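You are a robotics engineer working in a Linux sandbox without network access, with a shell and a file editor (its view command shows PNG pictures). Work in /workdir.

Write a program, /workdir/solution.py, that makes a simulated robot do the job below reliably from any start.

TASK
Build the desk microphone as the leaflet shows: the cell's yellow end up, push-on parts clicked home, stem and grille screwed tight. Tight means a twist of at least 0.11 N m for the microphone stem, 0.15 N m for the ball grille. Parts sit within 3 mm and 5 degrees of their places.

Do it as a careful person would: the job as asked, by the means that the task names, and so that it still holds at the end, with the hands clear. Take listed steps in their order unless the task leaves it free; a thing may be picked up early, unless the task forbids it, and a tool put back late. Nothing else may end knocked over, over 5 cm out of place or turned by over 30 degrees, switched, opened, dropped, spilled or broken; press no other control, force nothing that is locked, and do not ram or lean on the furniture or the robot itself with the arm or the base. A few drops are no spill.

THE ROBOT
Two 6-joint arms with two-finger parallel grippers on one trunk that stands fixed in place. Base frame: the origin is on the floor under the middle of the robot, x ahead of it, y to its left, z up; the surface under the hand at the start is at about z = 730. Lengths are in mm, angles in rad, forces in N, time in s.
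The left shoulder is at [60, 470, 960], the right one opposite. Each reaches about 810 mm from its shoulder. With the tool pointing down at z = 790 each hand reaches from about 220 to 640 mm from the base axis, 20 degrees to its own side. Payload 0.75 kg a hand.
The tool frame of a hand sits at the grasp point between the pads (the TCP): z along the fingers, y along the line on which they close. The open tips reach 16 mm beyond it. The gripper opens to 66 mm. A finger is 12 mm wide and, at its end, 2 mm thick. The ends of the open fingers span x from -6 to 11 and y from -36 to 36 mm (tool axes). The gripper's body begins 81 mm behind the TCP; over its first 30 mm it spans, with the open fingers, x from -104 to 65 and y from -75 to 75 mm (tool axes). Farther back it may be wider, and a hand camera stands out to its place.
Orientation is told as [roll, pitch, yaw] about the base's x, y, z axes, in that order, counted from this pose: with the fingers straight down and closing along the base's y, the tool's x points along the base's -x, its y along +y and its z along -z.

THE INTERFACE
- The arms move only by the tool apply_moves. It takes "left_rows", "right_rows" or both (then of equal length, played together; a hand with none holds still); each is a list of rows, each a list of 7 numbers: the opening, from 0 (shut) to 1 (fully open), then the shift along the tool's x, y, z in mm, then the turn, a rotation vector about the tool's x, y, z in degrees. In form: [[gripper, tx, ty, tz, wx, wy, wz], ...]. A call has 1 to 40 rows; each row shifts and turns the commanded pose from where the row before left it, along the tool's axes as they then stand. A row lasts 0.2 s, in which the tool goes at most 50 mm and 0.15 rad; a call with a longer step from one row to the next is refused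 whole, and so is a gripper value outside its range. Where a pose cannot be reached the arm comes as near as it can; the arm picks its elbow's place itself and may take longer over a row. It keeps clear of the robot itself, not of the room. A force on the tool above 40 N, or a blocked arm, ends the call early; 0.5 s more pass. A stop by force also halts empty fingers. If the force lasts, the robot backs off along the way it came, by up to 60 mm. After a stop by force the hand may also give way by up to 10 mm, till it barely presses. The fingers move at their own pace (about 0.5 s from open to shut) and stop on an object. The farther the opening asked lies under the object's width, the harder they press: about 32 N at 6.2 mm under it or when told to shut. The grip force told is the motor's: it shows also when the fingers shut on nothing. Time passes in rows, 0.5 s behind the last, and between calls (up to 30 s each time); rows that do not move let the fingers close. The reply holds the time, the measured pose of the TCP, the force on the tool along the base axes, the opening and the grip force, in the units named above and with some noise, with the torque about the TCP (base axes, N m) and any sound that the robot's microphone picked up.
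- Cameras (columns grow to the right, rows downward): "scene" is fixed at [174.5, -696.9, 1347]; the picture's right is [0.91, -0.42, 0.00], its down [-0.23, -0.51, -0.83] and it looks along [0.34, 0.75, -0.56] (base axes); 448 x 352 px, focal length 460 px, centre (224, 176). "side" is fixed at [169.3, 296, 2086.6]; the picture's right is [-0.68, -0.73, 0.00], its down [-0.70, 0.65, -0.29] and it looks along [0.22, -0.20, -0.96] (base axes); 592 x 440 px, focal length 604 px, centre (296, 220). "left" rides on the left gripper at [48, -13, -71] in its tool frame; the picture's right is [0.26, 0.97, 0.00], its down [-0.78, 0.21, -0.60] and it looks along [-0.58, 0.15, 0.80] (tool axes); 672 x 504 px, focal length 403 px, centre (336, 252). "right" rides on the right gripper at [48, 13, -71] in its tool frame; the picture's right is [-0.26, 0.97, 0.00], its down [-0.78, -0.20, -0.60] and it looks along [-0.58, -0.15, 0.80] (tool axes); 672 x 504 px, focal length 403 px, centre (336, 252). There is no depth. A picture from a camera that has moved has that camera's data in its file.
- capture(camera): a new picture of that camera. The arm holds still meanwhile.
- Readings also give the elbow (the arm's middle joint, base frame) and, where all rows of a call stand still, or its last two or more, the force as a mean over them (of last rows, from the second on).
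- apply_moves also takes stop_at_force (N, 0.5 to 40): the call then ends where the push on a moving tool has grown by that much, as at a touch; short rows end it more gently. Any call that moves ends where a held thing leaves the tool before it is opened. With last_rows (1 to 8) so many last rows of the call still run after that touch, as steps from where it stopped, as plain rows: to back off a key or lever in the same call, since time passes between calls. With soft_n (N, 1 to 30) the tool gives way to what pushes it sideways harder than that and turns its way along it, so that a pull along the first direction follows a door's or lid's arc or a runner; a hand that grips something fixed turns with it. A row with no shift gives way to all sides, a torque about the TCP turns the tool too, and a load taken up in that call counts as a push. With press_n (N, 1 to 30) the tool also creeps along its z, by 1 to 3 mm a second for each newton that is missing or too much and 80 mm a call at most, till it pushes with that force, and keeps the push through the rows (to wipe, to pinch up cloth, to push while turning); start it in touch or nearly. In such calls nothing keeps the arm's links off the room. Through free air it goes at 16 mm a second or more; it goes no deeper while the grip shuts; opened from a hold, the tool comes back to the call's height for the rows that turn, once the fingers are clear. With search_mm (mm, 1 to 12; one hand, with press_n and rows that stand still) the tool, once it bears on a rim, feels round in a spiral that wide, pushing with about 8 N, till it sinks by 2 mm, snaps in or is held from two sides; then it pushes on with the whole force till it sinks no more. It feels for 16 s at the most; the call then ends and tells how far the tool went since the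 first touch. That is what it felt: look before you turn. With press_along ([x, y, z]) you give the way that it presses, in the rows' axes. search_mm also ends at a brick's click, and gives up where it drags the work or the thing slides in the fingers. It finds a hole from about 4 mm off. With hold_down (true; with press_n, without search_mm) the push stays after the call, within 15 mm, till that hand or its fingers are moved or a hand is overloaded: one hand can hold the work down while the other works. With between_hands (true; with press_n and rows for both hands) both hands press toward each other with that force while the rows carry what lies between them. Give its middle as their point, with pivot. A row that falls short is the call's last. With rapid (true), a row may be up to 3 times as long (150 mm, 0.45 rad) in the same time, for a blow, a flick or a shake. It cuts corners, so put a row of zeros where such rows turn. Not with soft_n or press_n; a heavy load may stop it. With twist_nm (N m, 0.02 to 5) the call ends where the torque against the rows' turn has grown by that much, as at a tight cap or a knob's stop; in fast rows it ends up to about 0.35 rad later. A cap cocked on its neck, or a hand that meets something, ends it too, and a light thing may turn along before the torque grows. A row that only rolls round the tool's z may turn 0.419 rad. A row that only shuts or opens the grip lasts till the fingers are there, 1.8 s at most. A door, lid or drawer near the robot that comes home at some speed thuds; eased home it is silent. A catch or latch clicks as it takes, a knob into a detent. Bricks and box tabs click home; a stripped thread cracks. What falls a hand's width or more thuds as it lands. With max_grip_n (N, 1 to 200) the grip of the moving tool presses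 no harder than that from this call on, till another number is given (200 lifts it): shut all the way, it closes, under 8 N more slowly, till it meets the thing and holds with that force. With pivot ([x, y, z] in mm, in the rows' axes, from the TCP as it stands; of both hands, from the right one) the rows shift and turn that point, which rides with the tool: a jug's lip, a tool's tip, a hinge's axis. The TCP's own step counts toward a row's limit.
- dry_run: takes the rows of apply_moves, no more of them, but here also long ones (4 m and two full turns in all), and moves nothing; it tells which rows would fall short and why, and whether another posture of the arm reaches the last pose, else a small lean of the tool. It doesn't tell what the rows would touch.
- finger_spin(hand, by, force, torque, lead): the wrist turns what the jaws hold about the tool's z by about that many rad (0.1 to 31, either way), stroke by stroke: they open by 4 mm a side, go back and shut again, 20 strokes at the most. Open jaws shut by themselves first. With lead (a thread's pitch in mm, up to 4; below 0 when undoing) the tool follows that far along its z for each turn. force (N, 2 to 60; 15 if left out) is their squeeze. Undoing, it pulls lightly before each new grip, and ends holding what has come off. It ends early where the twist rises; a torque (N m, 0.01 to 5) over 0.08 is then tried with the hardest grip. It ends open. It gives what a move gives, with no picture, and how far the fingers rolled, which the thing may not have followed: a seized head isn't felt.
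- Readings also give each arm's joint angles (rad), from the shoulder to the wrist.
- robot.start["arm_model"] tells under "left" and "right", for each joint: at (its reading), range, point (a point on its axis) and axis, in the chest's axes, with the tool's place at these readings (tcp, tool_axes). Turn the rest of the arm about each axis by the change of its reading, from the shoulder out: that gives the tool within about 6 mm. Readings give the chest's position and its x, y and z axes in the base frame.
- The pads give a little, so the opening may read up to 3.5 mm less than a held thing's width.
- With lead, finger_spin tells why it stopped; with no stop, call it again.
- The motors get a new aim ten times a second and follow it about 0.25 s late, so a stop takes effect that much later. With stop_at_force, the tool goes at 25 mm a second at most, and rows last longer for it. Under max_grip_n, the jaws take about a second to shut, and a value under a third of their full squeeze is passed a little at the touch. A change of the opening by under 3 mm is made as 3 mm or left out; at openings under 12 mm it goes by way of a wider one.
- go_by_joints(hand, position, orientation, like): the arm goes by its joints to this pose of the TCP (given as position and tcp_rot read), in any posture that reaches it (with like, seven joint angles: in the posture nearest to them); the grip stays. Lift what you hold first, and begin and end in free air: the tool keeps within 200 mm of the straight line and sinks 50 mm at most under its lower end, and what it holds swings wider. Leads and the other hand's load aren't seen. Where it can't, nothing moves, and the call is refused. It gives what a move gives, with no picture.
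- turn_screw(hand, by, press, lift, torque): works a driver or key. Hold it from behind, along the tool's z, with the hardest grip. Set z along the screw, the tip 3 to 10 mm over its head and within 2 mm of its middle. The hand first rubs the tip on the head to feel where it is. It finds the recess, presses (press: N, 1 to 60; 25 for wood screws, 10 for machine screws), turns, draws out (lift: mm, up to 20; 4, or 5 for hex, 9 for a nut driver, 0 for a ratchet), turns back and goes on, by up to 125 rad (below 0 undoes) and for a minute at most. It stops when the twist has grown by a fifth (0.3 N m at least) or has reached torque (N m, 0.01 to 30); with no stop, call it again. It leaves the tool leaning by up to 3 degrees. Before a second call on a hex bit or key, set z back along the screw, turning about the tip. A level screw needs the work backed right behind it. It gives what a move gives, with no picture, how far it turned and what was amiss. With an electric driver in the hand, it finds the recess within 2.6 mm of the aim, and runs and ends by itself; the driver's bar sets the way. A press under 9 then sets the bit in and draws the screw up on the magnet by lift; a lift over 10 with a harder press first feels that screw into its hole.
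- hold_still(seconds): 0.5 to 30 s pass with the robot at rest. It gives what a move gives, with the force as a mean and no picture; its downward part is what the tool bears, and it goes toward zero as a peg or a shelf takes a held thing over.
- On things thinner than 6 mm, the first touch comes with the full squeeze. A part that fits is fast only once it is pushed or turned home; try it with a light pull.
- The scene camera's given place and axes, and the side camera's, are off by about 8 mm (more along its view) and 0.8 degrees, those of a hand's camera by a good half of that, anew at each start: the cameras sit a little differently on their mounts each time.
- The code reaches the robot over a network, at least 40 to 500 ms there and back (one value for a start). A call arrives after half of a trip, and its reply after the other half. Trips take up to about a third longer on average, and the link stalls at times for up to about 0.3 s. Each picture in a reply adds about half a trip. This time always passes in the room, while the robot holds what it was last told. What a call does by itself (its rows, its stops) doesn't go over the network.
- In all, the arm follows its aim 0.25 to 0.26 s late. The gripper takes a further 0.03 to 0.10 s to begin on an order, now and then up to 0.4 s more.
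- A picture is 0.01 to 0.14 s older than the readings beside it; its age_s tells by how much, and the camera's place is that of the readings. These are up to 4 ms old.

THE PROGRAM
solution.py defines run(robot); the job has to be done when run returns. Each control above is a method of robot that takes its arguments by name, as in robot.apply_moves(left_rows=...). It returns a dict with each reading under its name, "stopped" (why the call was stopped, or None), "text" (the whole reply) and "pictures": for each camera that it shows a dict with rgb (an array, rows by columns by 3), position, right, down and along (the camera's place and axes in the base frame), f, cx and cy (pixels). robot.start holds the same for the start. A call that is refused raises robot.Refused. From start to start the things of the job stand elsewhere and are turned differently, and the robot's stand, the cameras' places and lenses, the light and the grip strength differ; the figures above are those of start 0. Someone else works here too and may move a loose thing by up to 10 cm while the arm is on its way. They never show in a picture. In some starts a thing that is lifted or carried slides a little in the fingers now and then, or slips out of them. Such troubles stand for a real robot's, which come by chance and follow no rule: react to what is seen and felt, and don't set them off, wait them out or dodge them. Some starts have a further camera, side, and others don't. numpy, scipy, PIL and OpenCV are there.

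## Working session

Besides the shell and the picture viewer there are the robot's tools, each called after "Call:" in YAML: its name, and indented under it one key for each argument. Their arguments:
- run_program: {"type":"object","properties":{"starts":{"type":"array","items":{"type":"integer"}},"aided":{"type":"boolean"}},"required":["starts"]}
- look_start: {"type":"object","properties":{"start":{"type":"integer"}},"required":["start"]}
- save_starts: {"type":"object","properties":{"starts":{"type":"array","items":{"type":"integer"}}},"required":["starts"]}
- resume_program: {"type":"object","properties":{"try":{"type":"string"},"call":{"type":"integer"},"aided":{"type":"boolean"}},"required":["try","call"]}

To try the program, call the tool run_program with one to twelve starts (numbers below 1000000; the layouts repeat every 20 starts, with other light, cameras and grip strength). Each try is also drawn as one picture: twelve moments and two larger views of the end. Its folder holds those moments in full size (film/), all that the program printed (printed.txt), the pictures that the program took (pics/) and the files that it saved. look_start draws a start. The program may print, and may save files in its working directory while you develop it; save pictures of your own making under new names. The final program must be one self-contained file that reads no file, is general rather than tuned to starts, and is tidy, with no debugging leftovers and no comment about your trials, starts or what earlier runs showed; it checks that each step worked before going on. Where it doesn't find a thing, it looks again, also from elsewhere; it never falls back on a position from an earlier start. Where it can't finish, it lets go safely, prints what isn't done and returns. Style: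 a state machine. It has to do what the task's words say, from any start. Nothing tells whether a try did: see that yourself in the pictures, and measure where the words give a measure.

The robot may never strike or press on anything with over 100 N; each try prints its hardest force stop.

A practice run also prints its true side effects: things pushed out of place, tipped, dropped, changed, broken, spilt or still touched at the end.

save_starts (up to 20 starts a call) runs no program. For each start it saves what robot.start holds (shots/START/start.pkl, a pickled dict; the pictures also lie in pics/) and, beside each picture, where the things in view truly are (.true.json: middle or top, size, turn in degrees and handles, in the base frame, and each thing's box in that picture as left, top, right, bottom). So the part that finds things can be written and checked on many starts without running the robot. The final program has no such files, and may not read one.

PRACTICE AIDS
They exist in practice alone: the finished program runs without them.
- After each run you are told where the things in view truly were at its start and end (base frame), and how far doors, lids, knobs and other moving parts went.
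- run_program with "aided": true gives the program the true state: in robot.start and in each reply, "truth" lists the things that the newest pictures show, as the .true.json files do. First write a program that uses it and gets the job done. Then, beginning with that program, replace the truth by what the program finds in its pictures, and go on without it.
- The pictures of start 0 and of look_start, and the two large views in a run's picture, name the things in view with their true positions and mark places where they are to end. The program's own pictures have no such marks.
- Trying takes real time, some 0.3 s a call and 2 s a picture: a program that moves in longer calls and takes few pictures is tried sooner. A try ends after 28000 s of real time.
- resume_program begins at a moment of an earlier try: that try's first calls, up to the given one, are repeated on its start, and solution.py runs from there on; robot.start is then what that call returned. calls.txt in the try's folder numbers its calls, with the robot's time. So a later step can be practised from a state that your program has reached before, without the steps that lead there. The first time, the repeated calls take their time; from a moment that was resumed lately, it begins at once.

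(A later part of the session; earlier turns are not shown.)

Call:
run_program:
  starts: [11,0,6]
  aided: true

```text
start 11: the program ran to its end; ended at 1743 s after 1398 calls; force stops 0; side effects: none; picture: runs/028_start11/film.png
truly, at the start (base frame, mm): microphone cell middle [466.0, -96.0, 765.0], turned 103.0 degrees; channel colour ring middle [497.0, -271.0, 745.0], turned 168.0 degrees; gain wheel knob middle [333.0, 108.0, 748.0], turned -64.0 degrees; talk button cap middle [298.0, 245.0, 748.0], turned 142.0 degrees; microphone stem middle [379.0, 137.0, 750.0], turned 169.0 degrees; microphone barrel middle [412.0, 305.0, 756.0], turned 50.0 degrees; ball grille middle [306.0, -217.0, 768.0], turned -7.0 degrees; microphone capsule middle [518.0, -322.0, 753.0], turned -51.0 degrees; microphone base middle [423.0, 0.0, 758.0], turned -90.0 degrees; microphone work board middle [478.0, 0.0, 750.0], turned -90.0 degrees; microphone leaflet middle [642.0, 0.0, 873.0], turned -90.0 degrees
truly, at the end (base frame, mm): microphone cell middle [307.0, 23.0, 893.0], turned 144.0 degrees; channel colour ring middle [307.0, 22.0, 889.0], turned -87.0 degrees; gain wheel knob middle [264.0, 54.0, 774.0], turned -60.0 degrees; talk button cap middle [260.0, -2.0, 773.0], turned 60.0 degrees; microphone stem middle [308.0, 23.0, 800.0], turned 1.0 degrees; microphone barrel middle [307.0, 23.0, 868.0], turned 52.0 degrees; ball grille middle [306.0, 23.0, 922.0], turned -114.0 degrees
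The microphone is built.

start 0: the program ran to its end; ended at 1185 s after 976 calls; force stops 2, the hardest at 45 N; side effects: none; picture: runs/028_start0/film.png
truly, at the start (base frame, mm): microphone cell middle [504.0, -329.0, 765.0], turned 100.0 degrees; channel colour ring middle [367.0, -157.0, 745.0], turned 122.0 degrees; gain wheel knob middle [432.0, 282.0, 748.0], turned -44.0 degrees; talk button cap middle [339.0, 24.0, 748.0], turned -111.0 degrees; microphone stem middle [364.0, 361.0, 750.0], turned 39.0 degrees; microphone barrel middle [356.0, 130.0, 756.0], turned 9.0 degrees; ball grille middle [572.0, -218.0, 768.0], turned -110.0 degrees; microphone capsule middle [393.0, -57.0, 753.0], turned 159.0 degrees; microphone base middle [473.0, 50.0, 758.0], turned -90.0 degrees; microphone work board middle [528.0, 50.0, 750.0], turned -90.0 degrees; microphone leaflet middle [692.0, 50.0, 873.0], turned -90.0 degrees
truly, at the end (base frame, mm): microphone cell middle [503.0, -330.0, 765.0], turned 100.0 degrees; channel colour ring middle [366.0, -158.0, 745.0], turned 122.0 degrees; gain wheel knob middle [431.0, 281.0, 748.0], turned -44.0 degrees; talk button cap middle [314.0, 22.0, 773.0], turned 97.0 degrees; microphone stem middle [365.0, 358.0, 750.0], turned -51.0 degrees; microphone barrel middle [390.0, 184.0, 783.0], turned -52.0 degrees; ball grille middle [571.0, -219.0, 768.0], turned -109.0 degrees; microphone capsule middle [392.0, -58.0, 753.0], turned 159.0 degrees
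Stopped because the cap takes too many tries. Not done: cap, knob, stem, barrel, cell, ring, capsule, grille.

start 6: the program ran to its end; ended at 1298 s after 940 calls; force stops 0; side effects: none; picture: runs/028_start6/film.png
truly, at the start (base frame, mm): microphone cell middle [458.0, -102.0, 765.0], turned 99.0 degrees; channel colour ring middle [382.0, -187.0, 745.0], turned 142.0 degrees; gain wheel knob middle [457.0, 441.0, 748.0], turned 125.0 degrees; talk button cap middle [564.0, 356.0, 748.0], turned -31.0 degrees; microphone stem middle [441.0, 348.0, 750.0], turned -59.0 degrees; microphone barrel middle [517.0, 257.0, 756.0], turned -11.0 degrees; ball grille middle [531.0, -271.0, 768.0], turned 171.0 degrees; microphone capsule middle [554.0, -118.0, 753.0], turned -32.0 degrees; microphone base middle [473.0, 100.0, 758.0], turned -90.0 degrees; microphone work board middle [528.0, 100.0, 750.0], turned -90.0 degrees; microphone leaflet middle [692.0, 100.0, 873.0], turned -90.0 degrees
truly, at the end (base frame, mm): microphone cell middle [356.0, 77.0, 893.0], turned 157.0 degrees; channel colour ring middle [356.0, 76.0, 889.0], turned -97.0 degrees; gain wheel knob middle [308.0, 100.0, 774.0], turned 94.0 degrees; talk button cap middle [313.0, 44.0, 773.0], turned -106.0 degrees; microphone stem middle [356.0, 76.0, 800.0], turned 6.0 degrees; microphone barrel middle [356.0, 76.0, 868.0], turned 65.0 degrees; ball grille middle [356.0, 77.0, 926.0], turned -81.0 degrees; microphone capsule middle [356.0, 77.0, 918.0], turned 27.0 degrees
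Stopped because the base was not found. Not done: grille.
```

```bash
cd /workdir; ls; ls src dev runs | head -100; wc -l src/*.py; cat runs/028_start11/dbg.txt | cut -c1-220 | head -300
```

```text
dev
pics
runs
shots
solution.py
src
start0
v
dev:
cal.pkl
cal24.pkl
col.pkl
col.py
design.py
design2.py
fing.py
fit24.pkl
fits.pkl
geo.py
kin.py
lay.py
ld.py
leaf.py
leaf1.py
leaf2.py
leaf3.py
leaf4.py
leaf5.py
leaf6.py
leaf7.py
leafpose.pkl
lib0.py
lib1.py
lib2.py
lib3.py
mk.sh
mont.py
old.py
ov.py
plansim.py
plot.py
prof.py
seq.py
src_ctx1
t.py
tex.pkl
trace.py
tune.py
wrap.py
x_1.py
x_10.py
x_11.py
x_12.py
x_13.py
x_14.py
x_15.py
x_16.py
x_17.py
x_2.py
x_20.py
x_21.py
x_22.py
x_23.py
x_3.py
x_4.py
x_5.py
x_6.py
x_7.py
x_8.py
x_9.py
x_cal.py
x_geo.py

runs:
002_start0
003_start0
003_start11
003_start5
004_start11
005_start11
006_start11
007_start11
008_start11
009_start11
010_start11
011_start11
012_start11
013_start11
014_start11
015_start11
016_start11
017_start0
017_start11
017_start26
017_start5
018_start11
019_start11
020_start11
021_start11
022_start11
023_start11
024_start0
024_start1
024_start2
024_start3
024_start4
024_start5
024_start6
  168 src/a_base.py
  214 src/b_arm.py
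  114 src/c_view.py
   83 src/d_calib.py
  110 src/e_shapes.py
  116 src/f_things.py
  157 src/g_search.py
  121 src/h_space.py
  223 src/i_plan.py
  147 src/j_hands.py
  333 src/k_job.py
 1786 total
   0 == calibrate  t=0
  60 == identify  t=98
  60   search base [425.   -2.  751.9] ax [0. 0. 1.] e0.50 c0.98 n2879 m0.48 true [423.   0. 758.] tilt 0 yaw -90.0 (7.0s)
  60   search barrel [414.2 303.9 755.3] ax [-0.64  -0.768  0.006] e0.38 c0.89 n748 m0.33 true [412. 305. 756.] tilt 90 yaw 50.0 (18.4s)
  60   search grille [ 307.7 -219.4  767. ] ax [0. 0. 1.] e0.28 c0.89 n391 m0.23 true [ 306. -217.  768.] tilt 0 yaw -7.0 (18.1s)
  60   search stem [380.9 135.1 749.4] ax [-0.982  0.188 -0.002] e0.32 c0.89 n873 m0.28 true [379. 137. 750.] tilt 90 yaw 169.0 (18.0s)
  60   search ring [ 499.2 -273.2  743.6] ax [0. 0. 1.] e0.66 c0.88 n473 m0.55 true [ 497. -271.  745.] tilt 0 yaw 168.0 
  60   search cap [300.4 243.  747.2] ax [0. 0. 1.] e0.60 c0.96 n255 m0.52 true [298. 245. 748.] tilt 0 yaw 142.0 (5.0s)
  60   search cell [468.  -98.  762.9] ax [0. 0. 1.] e0.63 c0.79 n1143 m0.49 true [466. -96. 765.] tilt 0 yaw 103.0 (17.6s)
  60   search capsule [ 520.  -324.2  753. ] ax [0. 0. 1.] e0.48 c0.66 n484 m0.30 true [ 518. -322.  753.] tilt 0 yaw -51.0 (10.1s)
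  60   search knob [335.  106.1 747.6] ax [0. 0. 1.] e0.58 c0.90 n437 m0.48 true [333. 108. 748.] tilt 0 yaw -64.0 (11.8s)
  60 == choose  t=98
  60   berth [310.   40.  763.9] from [447.   -2.  763.9] 
  60 == fetch knob t=98
  60   plan knob left cost 4.4 lean 20 open 38 q [ 1.08  0.79  1.43 -0.39  1.15 -0.86] (3.4s)
  65   search knob [334.8 105.6 747.2] ax [0. 0. 1.] e0.58 c0.88 n186 m0.43 true [333. 108. 748.] tilt 0 yaw -64.0 
  74   lower l to [334.8 105.6 747.7] miss [ 0.7 -0.6  0.1] n7 trim [  0.7   4.2 -15.1   4.7  20.8   0.4] F[-0.3  2.7  2.2] w38.0 
  75   shut l knob at [335.7 104.8 747.6] F[-1.3  2.7  1.3] w20.5 grip 33.1 
  76   align(hand) x1 knob [ 4.   0.6 11.2] ax [ 0.35  -0.015 -0.936] moved [ 0.9  0.6 -0.1] e0.55 c0.93 n130 m0.41 true [ 5.2 -2.4  9.8] 
  76   align(hand) x1 knob [ 3.5  0.5 11.4] ax [ 0.388 -0.    -0.921] moved [0.4 0.5 0.1] e0.51 c0.95 n130 m0.39 true [ 5.2 -2.4  9.8] 
  77 == carry knob t=148
  77   dest stand [256.  156.  748.6] cost 4.2 slant 21 
  77 == set_down knob t=148
  79   align(hand) x1 knob [ 3.9  0.6 11.3] ax [ 0.35  -0.021 -0.936] moved [-0.1  0.1  0.1] e0.70 c0.96 n132 m0.55 true [ 7.4  0.9 10.9] 
  79   align(hand) x1 knob [ 3.9  0.6 11.2] ax [ 0.349 -0.022 -0.937] moved [-0.1  0.1 -0. ] e0.70 c0.96 n132 m0.55 true [ 7.4  0.9 10.9] 
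  85   lower l to [256.  156.  755.7] miss [-0.8  1.7 -1. ] n6 trim [-3.2  2.   1.4  4.6  2.2 -7.1] F[-1.9  3.   1.3] w20.5 
  91   push l 4N miss [-0.3 -0.2  7.2] n6  F[-2.9  3.  11.9] w20.5 
  94 == choose knob t=168
  94 == drag  t=168
  99   align x1 base [425.1  -1.8 751.5] ax [0. 0. 1.] moved [ 0.1  0.2 -0.4] e0.50 c0.99 n641 m0.48 true [423.   0. 758.] tilt 0 yaw -90.0 
 108   lower l to [447.1  -1.8 766.5] miss [ 1.1 -0.1  0.4] n7 trim [-4.9  1.  -5.8  8.3  9.9 -1.5] F[ 0.2 -0.4  1.3] w29.6 
 109   shut l stud at [448.   -2.  766.6] F[-0.8  1.6  4.2] w9.1 grip 33.3 
 123   align x1 base [284.7  33.  751.2] ax [0. 0. 1.] moved [ 0.2 -1.2 -0.2] e0.56 c0.98 n663 m0.52 true [282.  35. 758.] tilt 0 yaw -85.0 
 123 == choose  t=205
 123 == fetch cap t=205
 123   plan cap left cost 0.9 lean 0 open 38 q [ 0.77  0.41  2.16 -0.05  0.6  -0.03] 
 128   search cap [299.8 243.5 748.3] ax [0. 0. 1.] e0.72 c0.93 n193 m0.58 true [298. 245. 748.] tilt 0 yaw 142.0 
 137   lower l to [299.8 243.5 749.3] miss [ 0.2  0.1 -0.9] n7 trim [-7.2 -3.6  8.4  1.8  1.3 -5.8] F[ 0.4 -0.1  2.8] w38.0 
 138   shut l cap at [299.  244.5 747.9] F[-1.   0.1  2.7] w20.5 grip 33.0 
 139   align(hand) x1 cap [ 2.7  0.4 10.6] ax [ 0.004 -0.006 -1.   ] moved [1.  0.4 0.3] e0.73 c0.99 n102 m0.56 true [ 5.6  0.7 10.7] 
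 139   align(hand) x1 cap [ 2.7  0.4 10.7] ax [ 0.004 -0.006 -1.   ] moved [1.  0.4 0.3] e0.72 c0.99 n103 m0.55 true [ 5.6  0.7 10.7] 
 140 == carry cap t=224
 140   dest seat [263.5   2.8 773.1] cost 0.8 slant 0 
 140 == offer cap t=224
 144   align(hand) x1 cap [ 2.8  0.3 10.6] ax [ 0.001 -0.001 -1.   ] moved [ 0.  -0.1 -0. ] e0.72 c0.99 n206 m0.62 true [ 3.7 -3.   9.2] 
 144   align(hand) x1 cap [ 2.7  0.4 10.7] ax [-0. -0. -1.] moved [ 0.  -0.1  0. ] e0.72 c0.99 n206 m0.62 true [ 3.7 -3.   9.2] 
 144   align x1 base [283.9  32.8 750.6] ax [0. 0. 1.] moved [-0.9 -0.2 -0.6] e0.55 c0.96 n321 m0.49 true [282.  35. 758.] tilt 0 yaw -85.0 
 160   lower l to [262.6   2.6 772.6] miss [ 0.1 -0.1 -0.4] n15 trim [-1.9 -1.4  1.5 -3.3 11.8 -0.4] F[-1.4  2.2  0. ] w20.5 
 164   push l 6N miss [ 0.4 -0.7  7.2] n4  F[ 0.   1.6 12.5] w20.5 
 166 == carry cap t=252
 166   dest seat [262.6   2.6 772.5] cost 0.8 slant 0 
 166 == offer cap t=252
 170   align(hand) x1 cap [ 2.7  0.4 10.7] ax [-0.003  0.003 -1.   ] moved [-0.   0.   0.1] e0.71 c0.99 n206 m0.61 true [ 4.1 -2.6  9.4] 
 170   align(hand) x1 cap [ 2.7  0.4 10.7] ax [-0.003  0.003 -1.   ] moved [-0.1  0.   0.1] e0.71 c0.99 n206 m0.61 true [ 4.1 -2.6  9.4] 
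 170   align x1 base [284.  33. 751.] ax [0. 0. 1.] moved [0.2 0.2 0.3] e0.52 c0.95 n320 m0.46 true [282.  35. 758.] tilt 0 yaw -85.0 
 181   lower l to [262.8   2.8 773. ] miss [-0.1  0.   0.3] n10 trim [ 1.5 -1.   2.8 -0.4  9.7  3.6] F[-0.5  2.9  1.8] w20.5 
 185   push l 6N miss [-0.1  0.   0.3] n4  F[-1.8  4.6 10.9] w20.5 
 186   push l 14N miss [0.1 0.4 4.6] n1 snap F[-3.5  9.2 11.7] w20.5 
 189 == check cap t=275
 194   align x2 base [284.4  33.1 751. ] ax [0. 0. 1.] moved [0.4 0.1 0.1] e0.57 c0.99 n681 m0.54 true [282.  35. 758.] tilt 0 yaw -85.0 
 194   align x1 cap [263.    3.  772.4] ax [0. 0. 1.] moved [-0.2  0.   0.4] e0.71 c0.99 n198 m0.61 true [261.   5. 773.] tilt 0 yaw 69.0 
 194 == choose cap t=281
 194 == fetch knob t=281
 194   plan knob left cost 0.9 lean 20 open 38 q [0.85 0.58 1.88 0.35 0.91 0.8 ] 
 199   search knob [255.2 155.1 747.1] ax [-0. -0.  1.] e0.53 c0.92 n189 m0.42 true [253. 157. 748.] tilt 0 yaw 10.0 
 209   lower l to [255.2 155.1 747.6] miss [-0.3  0.8 -1. ] n8 trim [-8.2 -6.   6.4  1.8 -3.9 -1.5] F[ 0.9 -0.5 -1. ] w37.6 
 210   shut l knob at [256.  155.2 746.3] F[ 1.5 -3.2 -0.2] w20.9 grip 32.8 
 211   align(hand) x1 knob [2.6 0.6 9.5] ax [ 0.342  0.003 -0.94 ] moved [-1.4  0.6 -0.7] e0.60 c0.23 n144 m0.11 true [5.1 1.8 8.5] 
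 211   align(hand) x1 knob [4.  0.4 8.3] ax [ 0.271  0.008 -0.963] moved [ 0.   0.4 -1.9] e0.52 c0.27 n128 m0.11 true [5.1 1.8 8.5] 
 211   !! TROUBLE the knob does not sit in the hand as it should @ watch_held < fetch
 211 == recover knob t=301
 215 == carry knob t=306
 215   dest stand [268.  204.  747.5] cost 3.8 slant 20 
 215 == set_down knob t=306
 217   align(hand) x1 knob [2.8 0.6 9.2] ax [ 0.343 -0.004 -0.939] moved [ 0.2  0.1 -0.4] e0.71 c0.91 n139 m0.53 true [5.7 0.2 9.2] 
 217   align(hand) x1 knob [2.9 0.6 9. ] ax [ 0.346 -0.004 -0.938] moved [ 0.3  0.1 -0.6] e0.71 c0.91 n140 m0.53 true [5.7 0.2 9.2] 
 224   lower l to [268.  204.  754.1] miss [ 0.3  0.8 -0.1] n7 trim [-5.  -6.1  9.2  1.3  6.9 -5.3] F[ 0.9 -1.2  2.2] w20.9 
 230   push l 4N miss [-0.9  1.6  7.4] n6  F[-3.9  6.3 19.7] w20.9 
 233 == choose knob t=326
 233 == fetch knob t=326
 233   plan knob left cost 0.8 lean 0 open 38 q [ 0.92  0.42  2.14 -0.05  0.6   0.89] 
 238   search knob [267.4 203.7 747.7] ax [ 0. -0.  1.] e0.65 c0.95 n190 m0.53 true [265. 205. 748.] tilt 0 yaw -50.0 
 251   lower l to [267.4 203.7 748.2] miss [0.6 0.  0.2] n11 trim [-7.4 -3.1  0.5  6.6 14.5  0.2] F[1.1 0.  0.1] w37.6 
 252   shut l knob at [266.7 205.2 748.3] F[-1.   2.4  0.6] w20.9 grip 33.0 
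 253   align(hand) x1 knob [ 2.4  0.5 11.3] ax [ 0.001  0.01  -1.   ] moved [ 0.   0.5 -0.1] e0.56 c0.99 n126 m0.44 true [5.2 1.6 9.9] 
 253   align(hand) x1 knob [ 2.4  0.5 11.3] ax [-0.006  0.009 -1.   ] moved [ 0.1  0.5 -0.1] e0.56 c0.99 n125 m0.45 true [5.2 1.6 9.9] 
 254 == carry knob t=350
 254   dest seat [257.9  58.7 774.9] cost 0.7 slant 1 
 254 == offer knob t=350
 258   align(hand) x1 knob [ 2.3  0.5 11.5] ax [-0.005  0.01  -1.   ] moved [-0.1  0.   0.1] e0.59 c0.98 n256 m0.51 true [4.7 1.8 9.6] 
 258   align(hand) x1 knob [ 2.3  0.5 11.6] ax [-0.008  0.011 -1.   ] moved [-0.1  0.1  0.3] e0.59 c0.98 n252 m0.51 true [4.7 1.8 9.6] 
 258   align x2 base [284.2  33.7 751.1] ax [0. 0. 1.] moved [-0.2  0.6  0.1] e0.64 c0.99 n507 m0.59 true [282.  35. 758.] tilt 0 yaw -85.0 
 267   lower l to [257.7  59.4 776.4] miss [-0.1  0.2 -0.8] n8 trim [-3.5 -0.8  3.1 -9.4  2.1 -1.1] F[ 1.3 -2.6 -2. ] w20.9 
 275   push l 6N miss [ 0.3  0.6 -0.2] n8  F[-2.1  4.2  1.4] w20.9 
 281   push l 14N miss [0.9 0.6 3.5] n6 snap F[-2.1  5.  19.9] w20.9 
 284 == check knob t=380
 289   align x3 base [284.3  32.9 750.7] ax [0. 0. 1.] moved [ 0.1 -0.9 -0.3] e0.60 c0.96 n759 m0.55 true [282.  35. 758.] tilt 0 yaw -85.0 
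 289   align x1 knob [257.7  58.4 771.9] ax [0. 0. 1.] moved [-0.  -0.1 -0.9] e0.58 c0.93 n185 m0.47 true [255.  61. 774.] tilt 0 yaw -51.0 
 289 == choose knob t=387
 289 == fetch stem t=387
 289   plan stem left cost 4.8 lean 19 open 37 q [ 0.95  0.57  1.9  -0.55  0.5  -1.98] 
 294   search stem [380.3 137.1 750.1] ax [-0.985  0.171  0.006] e0.40 c0.75 n281 m0.27 true [378. 134. 750.] tilt 90 yaw -101.0 
 303   lower l to [364.6 139.8 750.2] miss [ 0.4 -0.2 -0.1] n7 trim [ -8.2  -8.2  18.2  -2.7 -14.3   3.6] F[ 1.8 -2.6 -1.1] w36.9 
 304   shut l stem at [364.8 139.6 750. ] F[ 2.1 -2.8  0.3] w19.4 grip 33.0 
 305   align(hand) x1 stem [18.5  1.  15.1] ax [-0.944 -0.033 -0.329] moved [0.7 1.  0.3] e0.49 c0.94 n180 m0.40 true [16.6 -1.2 14.3] 
 305   align(hand) x1 stem [18.3 -1.3 15.8] ax [-0.955  0.002 -0.296] moved [ 0.4 -1.3  1.1] e0.37 c0.88 n183 m0.27 true [16.6 -1.2 14.3] 
 306 == carry stem t=410
 306   dest stand [268.  204.  792.4] cost 4.1 slant 71 
 306 == set_down stem t=410
 308   align(hand) x1 stem [18.3  1.  15.5] ax [-0.945 -0.03  -0.326] moved [-0.2  0.   0.4] e0.61 c0.92 n182 m0.49 true [16.9 -1.6 17.4] 
 308   align(hand) x1 stem [18.3  1.  15.5] ax [-0.945 -0.031 -0.327] moved [-0.2  0.   0.4] e0.61 c0.92 n182 m0.48 true [16.9 -1.6 17.4] 
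 314   lower l to [268.  204.  799.4] miss [-1.2  0.6 -0.6] n5 trim [-2.5 -2.3 15.4 -6.9 -0.6 -9. ] F[-0.6 -0.7  0.6] w19.4 
 319   push l 4N miss [-0.2  2.1  7.9] n5  F[-2.5  3.6 18.9] w19.4 
 322 == choose stem t=430
 322 == fetch stem t=430
 322   plan stem left cost 0.0 lean 0 open 37 q [ 0.92  0.3   2.14 -0.05  0.73 -0.41] 
 327   search stem [267.2 206.8 775.6] ax [0. 0. 1.] e0.48 c0.60 n403 m0.27 true [265. 209. 776.] tilt 0 yaw -16.0 
 335   lower l to [267.2 206.8 790.6] miss [ 0.1  0.5 -0.9] n6 trim [-4.5  0.7  1.1 -5.8 -3.2 -6.1] F[0.1 1.7 1.5] w36.9 
 336   shut l stem at [268.7 206.1 789.6] F[-0.3 -0.8  2.8] w19.8 grip 33.4 
 337   align(hand) x1 stem [ 1.7  0.6 23.6] ax [ 0.008  0.011 -1.   ] moved [ 0.2  0.6 -0.2] e0.46 c0.63 n245 m0.26 true [ 4.3 -1.2 23.4] 
 337   align(hand) x1 stem [ 1.7  0.6 23.4] ax [ 0.013  0.011 -1.   ] moved [ 0.2  0.6 -0.3] e0.46 c0.64 n244 m0.26 true [ 4.3 -1.2 23.4] 
 338 == carry stem t=452
 338   dest seat [306.2  35.  817.6] cost 0.0 slant 1 
 338 == offer stem t=452
 342   align(hand) x1 stem [ 1.6  0.7 23.6] ax [ 0.014  0.008 -1.   ] moved [-0.1  0.1  0. ] e0.46 c0.76 n492 m0.33 true [ 5.3 -0.9 23.2] 
 342   align(hand) x1 stem [ 2.   0.5 23.6] ax [ 0.003  0.015 -1.   ] moved [ 0.3 -0.1  0. ] e0.45 c0.75 n494 m0.32 true [ 5.3 -0.9 23.2] 
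 342   align x3 base [284.3  33.  751.3] ax [0. 0. 1.] moved [-0.   0.2  0.5] e0.61 c0.99 n532 m0.57 true [282.  35. 758.] tilt 0 yaw -85.0 
 349   lower l to [306.2  35.1 777.3] miss [-0.3  0.6 -0.4] n6 trim [-2.1 -7.   5.2 -5.9  3.3 -0.2] F[-0.3  2.3  1.2] w19.8 
 354   push l 6N miss [-0.  -0.4  7.1] n5  F[ 0.7 -3.3 10.7] w19.8 
 356 == carry stem t=471
 356   dest seat [306.2  35.1 818.1] cost 0.0 slant 1 
 356 == offer stem t=471
 360   align(hand) x1 stem [ 2.   0.6 23.6] ax [ 0.001  0.003 -1.   ] moved [ 0.3 -0.1 -0. ] e0.47 c0.76 n492 m0.34 true [ 5.6 -0.5 22.6] 
 360   align(hand) x1 stem [ 2.2  0.5 23.5] ax [-0.002  0.008 -1.   ] moved [ 0.5 -0.2 -0.1] e0.47 c0.76 n490 m0.34 true [ 5.6 -0.5 22.6] 
 360   align x3 base [284.6  32.9 750.8] ax [0. 0. 1.] moved [ 0.3 -0.2 -0.5] e0.61 c0.99 n521 m0.57 true [282.  35. 758.] tilt 0 yaw -85.0 
 376   lower l to [306.5  34.9 776.8] miss [ 0.4 -0.3 -0.7] n15 trim [-2.4 -0.1 -3.8 -2.7 12.1 -1. ] F[-0.3 -0.8 -0.1] w19.8 
 378   push l 6N miss [0.5 1.1 0.1] n2  F[0.  2.2 6.6] w19.8 
 378 == screw stem t=493
 380   roll 1.50 Tz 0.15 lag 19 at [304.7  34.4 817. ] F[-4.   3.9 11.3] w19.8  
 381   roll 1.30 Tz 0.13 lag 15 at [304.9  36.8 816.6] F[-2.2  3.2 13.7] w19.8  
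 384   roll -5.60 Tz -0.05 lag -16 at [307.4  31.6 829.2] F[ 2.1 -4.1 -1.3] w35.7  
 386   lower l to [306.5  34.9 817. ] miss [-0.8  0.3 -0.6] n2 trim [-2.4 -0.1 -3.8 -2.5 11.3 -1. ] F[-2.2  2.7  1.3] w35.7 
 387   shut l stem at [306.4  35.7 816.4] F[-1.   1.7  0.6] w19.4 grip 33.6 
 388   roll 1.50 Tz 0.10 lag 14 at [306.3  35.7 816.1] F[-1.   0.7 -0.4] w19.4  
 389   roll 1.50 Tz 0.09 lag 14 at [306.1  35.9 815.9] F[-1.7  1.3  0.9] w19.4  
 390   roll 1.50 Tz 0.11 lag 19 at [306.2  35.9 815.6] F[-3.1  3.6  0.2] w19.4  
 391   roll 1.10 Tz 0.11 lag 15 at [306.1  35.6 815.3] F[-2.9  3.8  0.1] w19.4  
 394   roll -5.60 Tz -0.05 lag -4 at [308.7  32.4 828.6] F[ 2.9 -5.5 -0.4] w35.3  
 396   lower l to [306.5  34.9 815.6] miss [ 0.2  0.7 -1.8] n2 trim [-2.4 -0.1 -3.8 -1.4 12.  -1. ] F[-1.6  3.1  1.5] w35.3 
 397   shut l stem at [306.3  35.6 813.7] F[-1.1  0.9  2.4] w19.8 grip 33.1 
 398   roll 1.50 Tz 0.05 lag 17 at [306.1  35.6 813.2] F[ 1.6 -3.3  2.5] w19.8  
 399   roll 1.50 Tz 0.06 lag 17 at [306.2  35.8 812.8] F[ 1.1 -2.3  2.9] w19.4  
 400   roll 1.50 Tz 0.09 lag 19 at [306.3  35.8 812.6] F[-1.9 -0.6  2.3] w19.4  
 401   roll 1.10 Tz 0.08 lag 12 at [306.3  35.8 812.3] F[-0.6  0.   2.2] w19.4  
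 404   roll -5.60 Tz -0.05 lag -2 at [308.5  32.8 827.2] F[ 0.8 -0.5 -1.5] w35.3  
 406   lower l to [306.5  34.9 814.3] miss [ 0.5 -0.5 -0.1] n2 trim [-2.4 -0.1 -3.8 -1.4 14.7 -1. ] F[1.1 1.1 2.6] w35.3 
 407   shut l stem at [306.5  34.6 813.3] F[-3.   3.4  2. ] w19.8 grip 33.0 
 408   roll 1.50 Tz 0.07 lag 14 at [305.1  35.5 812.7] F[-0.4  1.3  5.2] w19.8  
 409   roll 1.50 Tz 0.09 lag 19 at [305.8  36.6 812.6] F[-1.3  3.4  3.2] w19.8  
 410   roll 1.35 Tz 0.09 lag 19 at [307.3  36.2 812.1] F[ 2.1 -1.5  2.9] w19.8  
 411   roll 0.04 Tz 0.08 lag 15 at [307.4  36.2 812.1] F[ 2.6 -2.7  4.2] w19.8  
 412   roll 0.04 Tz 0.06 lag 13 at [307.4  36.2 812. ] F[ 1.4 -3.4  4.8] w19.8  
 413   roll 0.04 Tz 0.16 lag 21 at [307.4  36.2 812. ] F[ 1.8 -3.3  5.1] w19.8  
 414   roll 0.04 Tz 0.11 lag 18 at [307.4  36.1 812. ] F[ 1.9 -3.1  5.3] w19.8  
 415   roll 0.04 Tz 0.16 lag 27 at [307.5  36.  812. ] F[ 1.2 -2.1  4.5] w19.8  
 416   roll 0.04 Tz 0.16 lag 17 at [307.4  36.  812. ] F[-2.   1.9  1.4] w19.8  
 417   roll 0.04 Tz 0.21 lag 22 at [307.5  36.  811.9] F[ 1.  -2.9  5.6] w19.8  
 418   roll 0.04 Tz 0.23 lag 20 at [307.5  35.9 811.9] F[ 1.6 -2.5  5.6] w19.8  
 419   roll 0.04 Tz 0.26 lag 26 at [307.5  35.8 811.9] F[ 0.4 -1.2  3.5] w19.8  
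 420   roll 0.01 Tz 0.27 lag 27 at [307.5  35.8 811.9] F[ 1.5 -2.   4.5] w19.8  
 421   roll 0.01 Tz 0.25 lag 29 at [307.5  35.8 811.9] F[ 1.5 -1.9  5.2] w19.8  
 425 == check stem t=563
 430   align x4 base [284.3  32.8 751.1] ax [0. 0. 1.] moved [-0.2 -0.1  0.3] e0.59 c0.92 n688 m0.52 true [282.  35. 758.] tilt 0 yaw -85.0 
 430   align x1 stem [306.3  34.9 798.8] ax [-0.    -0.004  1.   ] moved [ 0.1 -0.  -0.3] e0.54 c0.81 n357 m0.40 true [304.  37. 800.] tilt 0 yaw 10.0 
 430   align x1 stem [306.4  34.8 798.8] ax [-0.    -0.004  1.   ] moved [ 0. -0. -0.] e0.53 c0.81 n357 m0.40 true [304.  37. 800.] tilt 0 yaw 10.0 
 430 == choose stem t=571
 430 == fetch barrel t=571
 430   plan barrel left cost 4.9 lean 28 open 48 q [ 0.74  0.55  1.97 -0.79  0.8  -0.97] 
 435   search barrel [398.2 316.1 754.3] ax [-0.637 -0.77  -0.02 ] e0.43 c0.90 n311 m0.35 true [397. 318. 756.] tilt 90 yaw 140.0 
 435 == choose barrel t=579
 435 == fetch barrel t=579
 435   plan barrel left cost 3.6 lean 28 open 48 q [ 0.75  0.52  2.05 -0.82  0.77 -0.92] 
 440   search barrel [398.4 316.  754.1] ax [-0.639 -0.769 -0.026] e0.40 c0.92 n363 m0.34 true [397. 318. 756.] tilt 90 yaw 140.0 
 449   lower l to [392.4 308.7 753.8] miss [ 0.  -0.9  0.3] n7 trim [ -3.4   8.5   1.2 -22.   -5.4   4. ] F[-0.9  1.4  1.2] w47.9 
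 450   shut l barrel at [392.2 308.4 754.1] F[-1.   0.5  0.8] w28.9 grip 33.3 
 451   align(hand) x1 barrel [11.5  0.3 15.6] ax [-0.899  0.003 -0.438] moved [-0.1  0.3  0.2] e0.34 c0.90 n204 m0.27 true [14.5 -1.7 14.6] 
 451   align(hand) x1 barrel [12.7  0.4 14.4] ax [-0.908 -0.001 -0.42 ] moved [ 1.1  0.4 -1. ] e0.37 c0.88 n203 m0.28 true [14.5 -1.7 14.6] 
 452 == carry barrel t=599
 452   dest stand [292.  204.  793.3] cost 3.3 slant 64 
 452 == set_down barrel t=599
 454   align(hand) x1 barrel [11.7  1.1 15.3] ax [-0.901  0.006 -0.434] moved [ 0.2  0.8 -0.3] e0.36 c0.91 n205 m0.28 true [11.4 -2.2 16. ] 
 454   align(hand) x1 barrel [12.8  0.7 14.2] ax [-0.906  0.001 -0.423] moved [ 1.2  0.3 -1.4] e0.35 c0.93 n202 m0.29 true [11.4 -2.2 16. ] 
 460   lower l to [292.  204.  800.3] miss [-0.2  0.3 -1.1] n6 trim [ -4.8   6.5  -4.9 -11.9  -8.7  -5.7] F[-2.   0.9  1.3] w28.9 
 465   push l 4N miss [0.4 0.5 9.6] n5  F[-7.2  3.1 16.7] w28.9 
 468 == choose barrel t=620
 468 == fetch barrel t=620
 468   plan barrel left cost 0.0 lean 0 open 48 q [ 0.87  0.3   2.04 -0.05  0.83  0.06] 
 473   search barrel [292.7 203.6 783.1] ax [0. 0. 1.] e0.56 c0.76 n445 m0.40 true [291. 205. 783.] tilt 0 yaw 69.0 
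 482   lower l to [292.7 203.6 808.6] miss [-0.2 -0.1  0.1] n7 trim [ -8.    6.1   0.   -4.2  -0.9 -12.8] F[-1.4 -0.2  2.6] w47.9 
 483   shut l barrel at [292.4 204.  807.6] F[-2.2  1.1  3.2] w22.4 grip 33.3 
 484   align(hand) x1 barrel [ 2.5  0.6 35.3] ax [-0.003 -0.006 -1.   ] moved [ 0.1  0.6 -0. ] e0.56 c0.85 n262 m0.43 true [ 4.8  0.6 34.2] 
 484   align(hand) x1 barrel [ 1.   0.6 35.6] ax [ 0.063  0.005 -0.998] moved [-1.4  0.6  0.3] e0.40 c0.93 n257 m0.33 true [ 4.8  0.6 34.2] 
 485 == carry barrel t=644
 485   dest seat [306.3  34.5 895.8] cost 0.0 slant 0 
 485 == offer barrel t=644
 489   align(hand) x1 barrel [ 2.5  0.5 35.2] ax [-0.004 -0.005 -1.   ] moved [ 0.1 -0.1 -0. ] e0.60 c0.75 n530 m0.43 true [ 5.4 -0.2 33.6] 
 489   align(hand) x1 barrel [ 2.   0.4 34.4] ax [ 0.033 -0.004 -0.999] moved [-0.4 -0.2 -0.8] e0.48 c0.78 n534 m0.36 true [ 5.4 -0.2 33.6] 
 489   align x4 base [284.5  32.6 750.4] ax [0. 0. 1.] moved [ 0.2 -0.2 -0.7] e0.54 c0.97 n490 m0.50 true [282.  35. 758.] tilt 0 yaw -85.0 
 489   align x1 stem [306.4  34.5 798.1] ax [0.005 0.003 1.   ] moved [-0.1 -0.1 -0.3] e0.46 c0.91 n318 m0.38 true [304.  37. 800.] tilt 0 yaw 10.0 
 496   lower l to [306.6  34.6 836.1] miss [ 0.2 -0.  -0.1] n6 trim [-3.4 -2.6  3.  -5.   0.2 -6.9] F[-0.5  0.8 -0.8] w22.4 
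 503   push l 6N miss [0.4 0.4 1.4] n7  F[-1.   2.9  9.9] w22.4 
 510   push l 32N miss [0.9 0.1 5.1] n7 snap F[-0.4  1.3 13.7] w22.4 
 513 == check barrel t=674
 518   align x5 base [284.8  32.7 751.5] ax [0. 0. 1.] moved [0.3 0.1 1.2] e0.53 c0.84 n603 m0.42 true [282.  35. 758.] tilt 0 yaw -85.0 
 518   align x1 barrel [306.8  34.5 867.1] ax [0.    0.001 1.   ] moved [ 0.1 -0.1  0. ] e0.50 c0.84 n402 m0.40 true [304.  37. 868.] tilt 1 yaw 53.0 
 518   align x1 barrel [306.8  34.5 867.1] ax [0.    0.001 1.   ] moved [-0.  0.  0.] e0.51 c0.84 n402 m0.40 true [304.  37. 868.] tilt 1 yaw 53.0 
 518 == choose barrel t=679
 518 == fetch cell t=679
 518   plan cell right cost 0.2 lean 15 open 30 q [ 0.76  0.74  1.38 -0.07  0.77  0.3 ] 
 524   search cell [468.1 -98.  762.3] ax [0. 0. 1.] e0.74 c0.87 n343 m0.59 true [466. -96. 765.] tilt 0 yaw 103.0 
 533   lower r to [468.1 -98.  775.1] miss [ 0.7  0.7 -0.4] n7 trim [ 7.1  1.8 -2.4 -1.4  4.9  6.4] F[0.8 0.8 2. ] w30.0 
 534   shut r cell at [468.  -97.7 774.1] F[-1.9 -3.5  3.5] w12.5 grip 32.9 
 535   align(hand) x1 cell [ 6.1 -0.4 22.9] ax [-0.253  0.013 -0.967] moved [-0.  -0.4 -0.2] e0.77 c0.89 n189 m0.58 true [ 6.8  2.5 20.5] 
 535   align(hand) x1 cell [ 6.3 -0.3 22.4] ax [-0.249  0.011 -0.968] moved [ 0.1 -0.3 -0.7] e0.77 c0.88 n189 m0.59 true [ 6.8  2.5 20.5] 
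 536 == carry cell t=704
 536   dest seat [306.9  34.6 917.3] cost 0.1 slant 15 
 536 == offer cell t=704
 540   align(hand) x1 cell [ 6.2 -0.3 22.7] ax [-0.251  0.013 -0.968] moved [ 0.1  0.1 -0.2] e0.83 c0.80 n376 m0.61 true [ 4.9  2.4 20.9] 
 540   align(hand) x1 cell [ 6.2 -0.3 22.6] ax [-0.25   0.012 -0.968] moved [ 0.1  0.1 -0.3] e0.83 c0.80 n382 m0.61 true [ 4.9  2.4 20.9] 
 540   align x5 base [284.9  32.8 751.1] ax [0. 0. 1.] moved [ 0.1  0.  -0.4] e0.50 c0.68 n386 m0.32 true [282.  35. 758.] tilt 0 yaw -85.0 
 540   align x1 barrel [306.7  34.2 866.7] ax [ 0.006 -0.004  1.   ] moved [-0.2  0.1  0.1] e0.52 c0.65 n352 m0.31 true [304.  37. 868.] tilt 1 yaw 53.0 
 554   lower r to [306.9  34.  912.2] miss [-0.5 -0.3  0.3] n13 trim [ 0.3  2.6 -6.2 -2.6  4.  -3.3] F[-4.  -7.9 -2.5] w12.5 
 562   push r 6N miss [ 0.2 -1.  -0.2] n8  F[0.7 1.3 2.1] w12.5 
 565 == check cell t=734
 570   align x6 base [283.6  33.  750.6] ax [0. 0. 1.] moved [-1.3  0.2 -0.5] e0.48 c0.80 n511 m0.37 true [282.  35. 758.] tilt 0 yaw -85.0 
 570   align x2 barrel [305.6  33.5 866.6] ax [-0.004 -0.015  1.   ] moved [-0.  -0.   0.5] e0.52 c0.82 n455 m0.40 true [304.  36. 868.] tilt 1 yaw 53.0 
 570   align x1 cell [305.2  32.8 891.3] ax [-0.004 -0.015  1.   ] moved [-0.2 -0.3 -0.1] e0.65 c0.82 n101 m0.41 true [303.  36. 893.] tilt 1 yaw 143.0 
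 570 == choose cell t=739
 570 == fetch ring t=739
 570   plan ring right cost 0.2 lean 15 open 51 q [ 0.53  0.71  1.58 -0.33  0.83  1.56] 
 575   search ring [ 498.7 -272.9  743.4] ax [0. 0. 1.] e0.77 c0.95 n231 m0.65 true [ 497. -271.  745.] tilt 0 yaw 168.0 
 588   lower r to [ 498.7 -272.9  745.4] miss [-0.8 -0.3 -0.7] n11 trim [  8.4  -1.7   5.2 -11.7   5.8   3.7] F[1.1 0.6 0. ] w50.5 
 589   shut r ring at [ 498.4 -272.9  744.7] F[2.4 0.8 0. ] w32.7 grip 32.7 
 590   align(hand) x1 ring [ 2.6 -0.2 13.9] ax [-0.259 -0.001 -0.966] moved [-0.6 -0.2  0.3] e0.70 c0.95 n182 m0.58 true [ 4.  -0.1 12.1] 
 590   align(hand) x1 ring [ 2.5 -0.2 13.9] ax [-0.257 -0.001 -0.967] moved [-0.7 -0.2  0.4] e0.70 c0.95 n181 m0.57 true [ 4.  -0.1 12.1] 
 591 == carry ring t=766
 591   dest seat [305.5  33.2 889.6] cost 0.0 slant 15 
 591 == offer ring t=766
 595   align(hand) x1 ring [ 2.5 -0.2 14. ] ax [-0.259 -0.005 -0.966] moved [-0.  -0.   0.1] e0.69 c0.94 n362 m0.60 true [ 1.5  3.2 13. ] 
 595   align(hand) x1 ring [ 2.5 -0.2 14. ] ax [-0.258 -0.007 -0.966] moved [-0.1 -0.   0.2] e0.69 c0.94 n364 m0.60 true [ 1.5  3.2 13. ] 
 595   align x6 base [283.6  32.9 750.6] ax [0. 0. 1.] moved [ 0.  -0.1 -0. ] e0.46 c0.69 n496 m0.30 true [282.  35. 758.] tilt 0 yaw -85.0 
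 595   align x2 barrel [305.7  33.3 866.5] ax [-0.006 -0.012  1.   ] moved [0.1 0.2 0.4] e0.51 c0.67 n468 m0.32 true [304.  36. 868.] tilt 1 yaw 53.0 
 608   lower r to [305.3  32.7 919. ] miss [ 0.1 -0.1  0.4] n12 trim [ 4.8  1.3 -0.8 -3.1 -2.9  4.6] F[-0.8 -1.6  0. ] w32.7 
 623   push r 6N miss [0.7 1.6 0.2] n15  F[1.5 3.4 7. ] w32.7 
 627   push r 6N miss [-0.4 -0.2  3.8] n4  F[-0.5 -0.5 11.4] w32.7 
 630 == check ring t=807
 635   align x7 base [283.3  31.8 751. ] ax [0. 0. 1.] moved [-0.3 -1.   0.4] e0.44 c0.83 n792 m0.35 true [282.  35. 758.] tilt 0 yaw -85.0 
 635   align x3 barrel [305.2  33.4 866.5] ax [-0.003 -0.007  1.   ] moved [-0.  0.  0.] e0.47 c0.81 n557 m0.36 true [304.  37. 868.] tilt 1 yaw 53.0 
 635   align x1 ring [304.7  32.9 888.3] ax [-0.003 -0.007  1.   ] moved [-0.4 -0.3  0.2] e0.72 c0.94 n157 m0.57 true [303.  36. 889.] tilt 1 yaw -90.0 
 635 == choose ring t=812
 635 == fetch capsule t=812
 635   plan capsule right cost 0.2 lean 15 open 40 q [ 0.21  0.67  1.63  0.36  0.76 -1.33] 
 640   search capsule [ 520.1 -323.4  752.1] ax [0. 0. 1.] e0.62 c0.84 n312 m0.48 true [ 518. -322.  753.] tilt 0 yaw -51.0 
 651   lower r to [ 520.1 -323.4  753.6] miss [ 0.7 -0.2 -0. ] n9 trim [ 0.5 -5.6  0.3 -3.7  4.3 -1.1] F[ 1.3 -0.2 -2. ] w39.9 
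 652   shut r capsule at [ 520.7 -323.6  753.7] F[0.8 0.2 1. ] w22.8 grip 33.0 
 653   align(hand) x1 capsule [ 3.6 -0.1 11.4] ax [-0.251 -0.005 -0.968] moved [ 0.2 -0.1 -0.9] e0.61 c0.93 n198 m0.49 true [ 1.8  2.4 11. ] 
 653   align(hand) x1 capsule [ 3.7 -0.1 11.2] ax [-0.251 -0.005 -0.968] moved [ 0.3 -0.1 -1.1] e0.62 c0.92 n198 m0.50 true [ 1.8  2.4 11. ] 
 654 == carry capsule t=836
 654   dest seat [305.1  33.  919.8] cost 0.1 slant 15 
 654 == offer capsule t=836
 658   align(hand) x1 capsule [ 3.7 -0.1 11.2] ax [-0.251 -0.005 -0.968] moved [ 0.1  0.  -0.1] e0.65 c0.71 n396 m0.43 true [ 2.1  2.7 11.9] 
 658   align(hand) x1 capsule [ 3.8 -0.1 11.2] ax [-0.251 -0.005 -0.968] moved [ 0.2  0.  -0.2] e0.64 c0.71 n398 m0.42 true [ 2.1  2.7 11.9] 
 658   align x7 base [283.2  32.4 750.9] ax [0. 0. 1.] moved [-0.1  0.6 -0.1] e0.44 c0.73 n589 m0.31 true [282.  35. 758.] tilt 0 yaw -85.0 
 658   align x3 barrel [305.1  33.2 866.5] ax [ 0.002 -0.001  1.   ] moved [-0.1  0.   0. ] e0.46 c0.70 n546 m0.31 true [304.  37. 868.] tilt 1 yaw 53.0 
 664   lower r to [305.2  33.1 919. ] miss [-0.3  0.1  0.1] n5 trim [ 3.4  3.8 -6.2  6.3  1.6  3.1] F[-0.1 -1.3 -0.6] w22.8 
 674   push r 6N miss [-0.3 -0.1  5.9] n10  F[-1.8 -2.8  6.3] w22.8 
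 676 == carry capsule t=862
 676   dest seat [305.2  33.1 919.6] cost 0.1 slant 15 
 676 == offer capsule t=862
 680   align(hand) x1 capsule [ 3.7 -0.1 11.2] ax [-0.227  0.    -0.974] moved [-0.   0.  -0.1] e0.65 c0.70 n400 m0.43 true [ 2.4  2.6 12.3] 
 680   align(hand) x1 capsule [ 3.7 -0.1 11.1] ax [-0.223  0.001 -0.975] moved [ 0.   0.  -0.2] e0.65 c0.70 n406 m0.43 true [ 2.4  2.6 12.3] 
 680   align x7 base [283.6  33.2 750.6] ax [0. 0. 1.] moved [ 0.4  0.8 -0.4] e0.44 c0.72 n557 m0.30 true [282.  35. 758.] tilt 0 yaw -85.0 
 680   align x3 barrel [305.6  33.4 866. ] ax [ 0.001 -0.004  1.   ] moved [-0.1  0.1 -0. ] e0.44 c0.72 n520 m0.30 true [304.  37. 868.] tilt 1 yaw 53.0 
 688   lower r to [305.6  33.2 918.5] miss [-0.7 -0.2 -0.6] n7 trim [ 3.  -4.5  2.7  4.6 -5.6  2.4] F[ 3.3  4.8 -0.6] w22.8 
 695   push r 6N miss [-0.1  0.   6.3] n7  F[0.9 1.2 7.6] w22.8 
 697 == carry capsule t=884
 697   dest seat [305.6  33.2 919.1] cost 0.1 slant 13 
 697 == offer capsule t=884
 701   align(hand) x1 capsule [ 3.7 -0.1 11.1] ax [-0.209  0.004 -0.978] moved [-0.   0.  -0.1] e0.66 c0.63 n404 m0.38 true [ 2.4  3.1 12. ] 
 701   align(hand) x1 capsule [ 3.7 -0.1 11.1] ax [-0.208  0.005 -0.978] moved [-0.   0.  -0.1] e0.65 c0.63 n406 m0.38 true [ 2.4  3.1 12. ] 
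 701   align x7 base [283.6  32.7 751.4] ax [0. 0. 1.] moved [-0.  -0.5  0.8] e0.44 c0.69 n572 m0.29 true [282.  35. 758.] tilt 0 yaw -85.0 
 701   align x3 barrel [305.4  33.5 867.1] ax [ 0.003 -0.004  1.   ] moved [-0.2  0.1  0.2] e0.45 c0.67 n515 m0.29 true [304.  37. 868.] tilt 0 yaw 53.0 
 711   lower r to [305.6  33.3 919.6] miss [-0.5  0.2 -0.6] n9 trim [ 3.6  2.6 -2.4 -0.   3.5  1.7] F[ 0.4 -0.1  1. ] w22.8 
 718   push r 6N miss [-0.4 -0.5  4.8] n7  F[-0.4 -2.7  9.9] w22.8 
 720 == carry capsule t=908
 720   dest seat [305.6  33.3 920. ] cost 0.2 slant 12 
 720 == offer capsule t=908
 724   align(hand) x1 capsule [ 3.6 -0.1 11. ] ax [-0.157  0.009 -0.988] moved [-0.1  0.  -0.2] e0.62 c0.62 n424 m0.36 true [ 1.9  3.1 12.2] 
 724   align(hand) x1 capsule [ 3.7 -0.1 10.7] ax [-0.15   0.01  -0.989] moved [-0.   0.  -0.4] e0.64 c0.62 n420 m0.37 true [ 1.9  3.1 12.2] 
 724   align x7 base [283.9  32.5 751.2] ax [0. 0. 1.] moved [ 0.3 -0.2 -0.2] e0.43 c0.73 n592 m0.30 true [282.  35. 758.] tilt 0 yaw -85.0 
```

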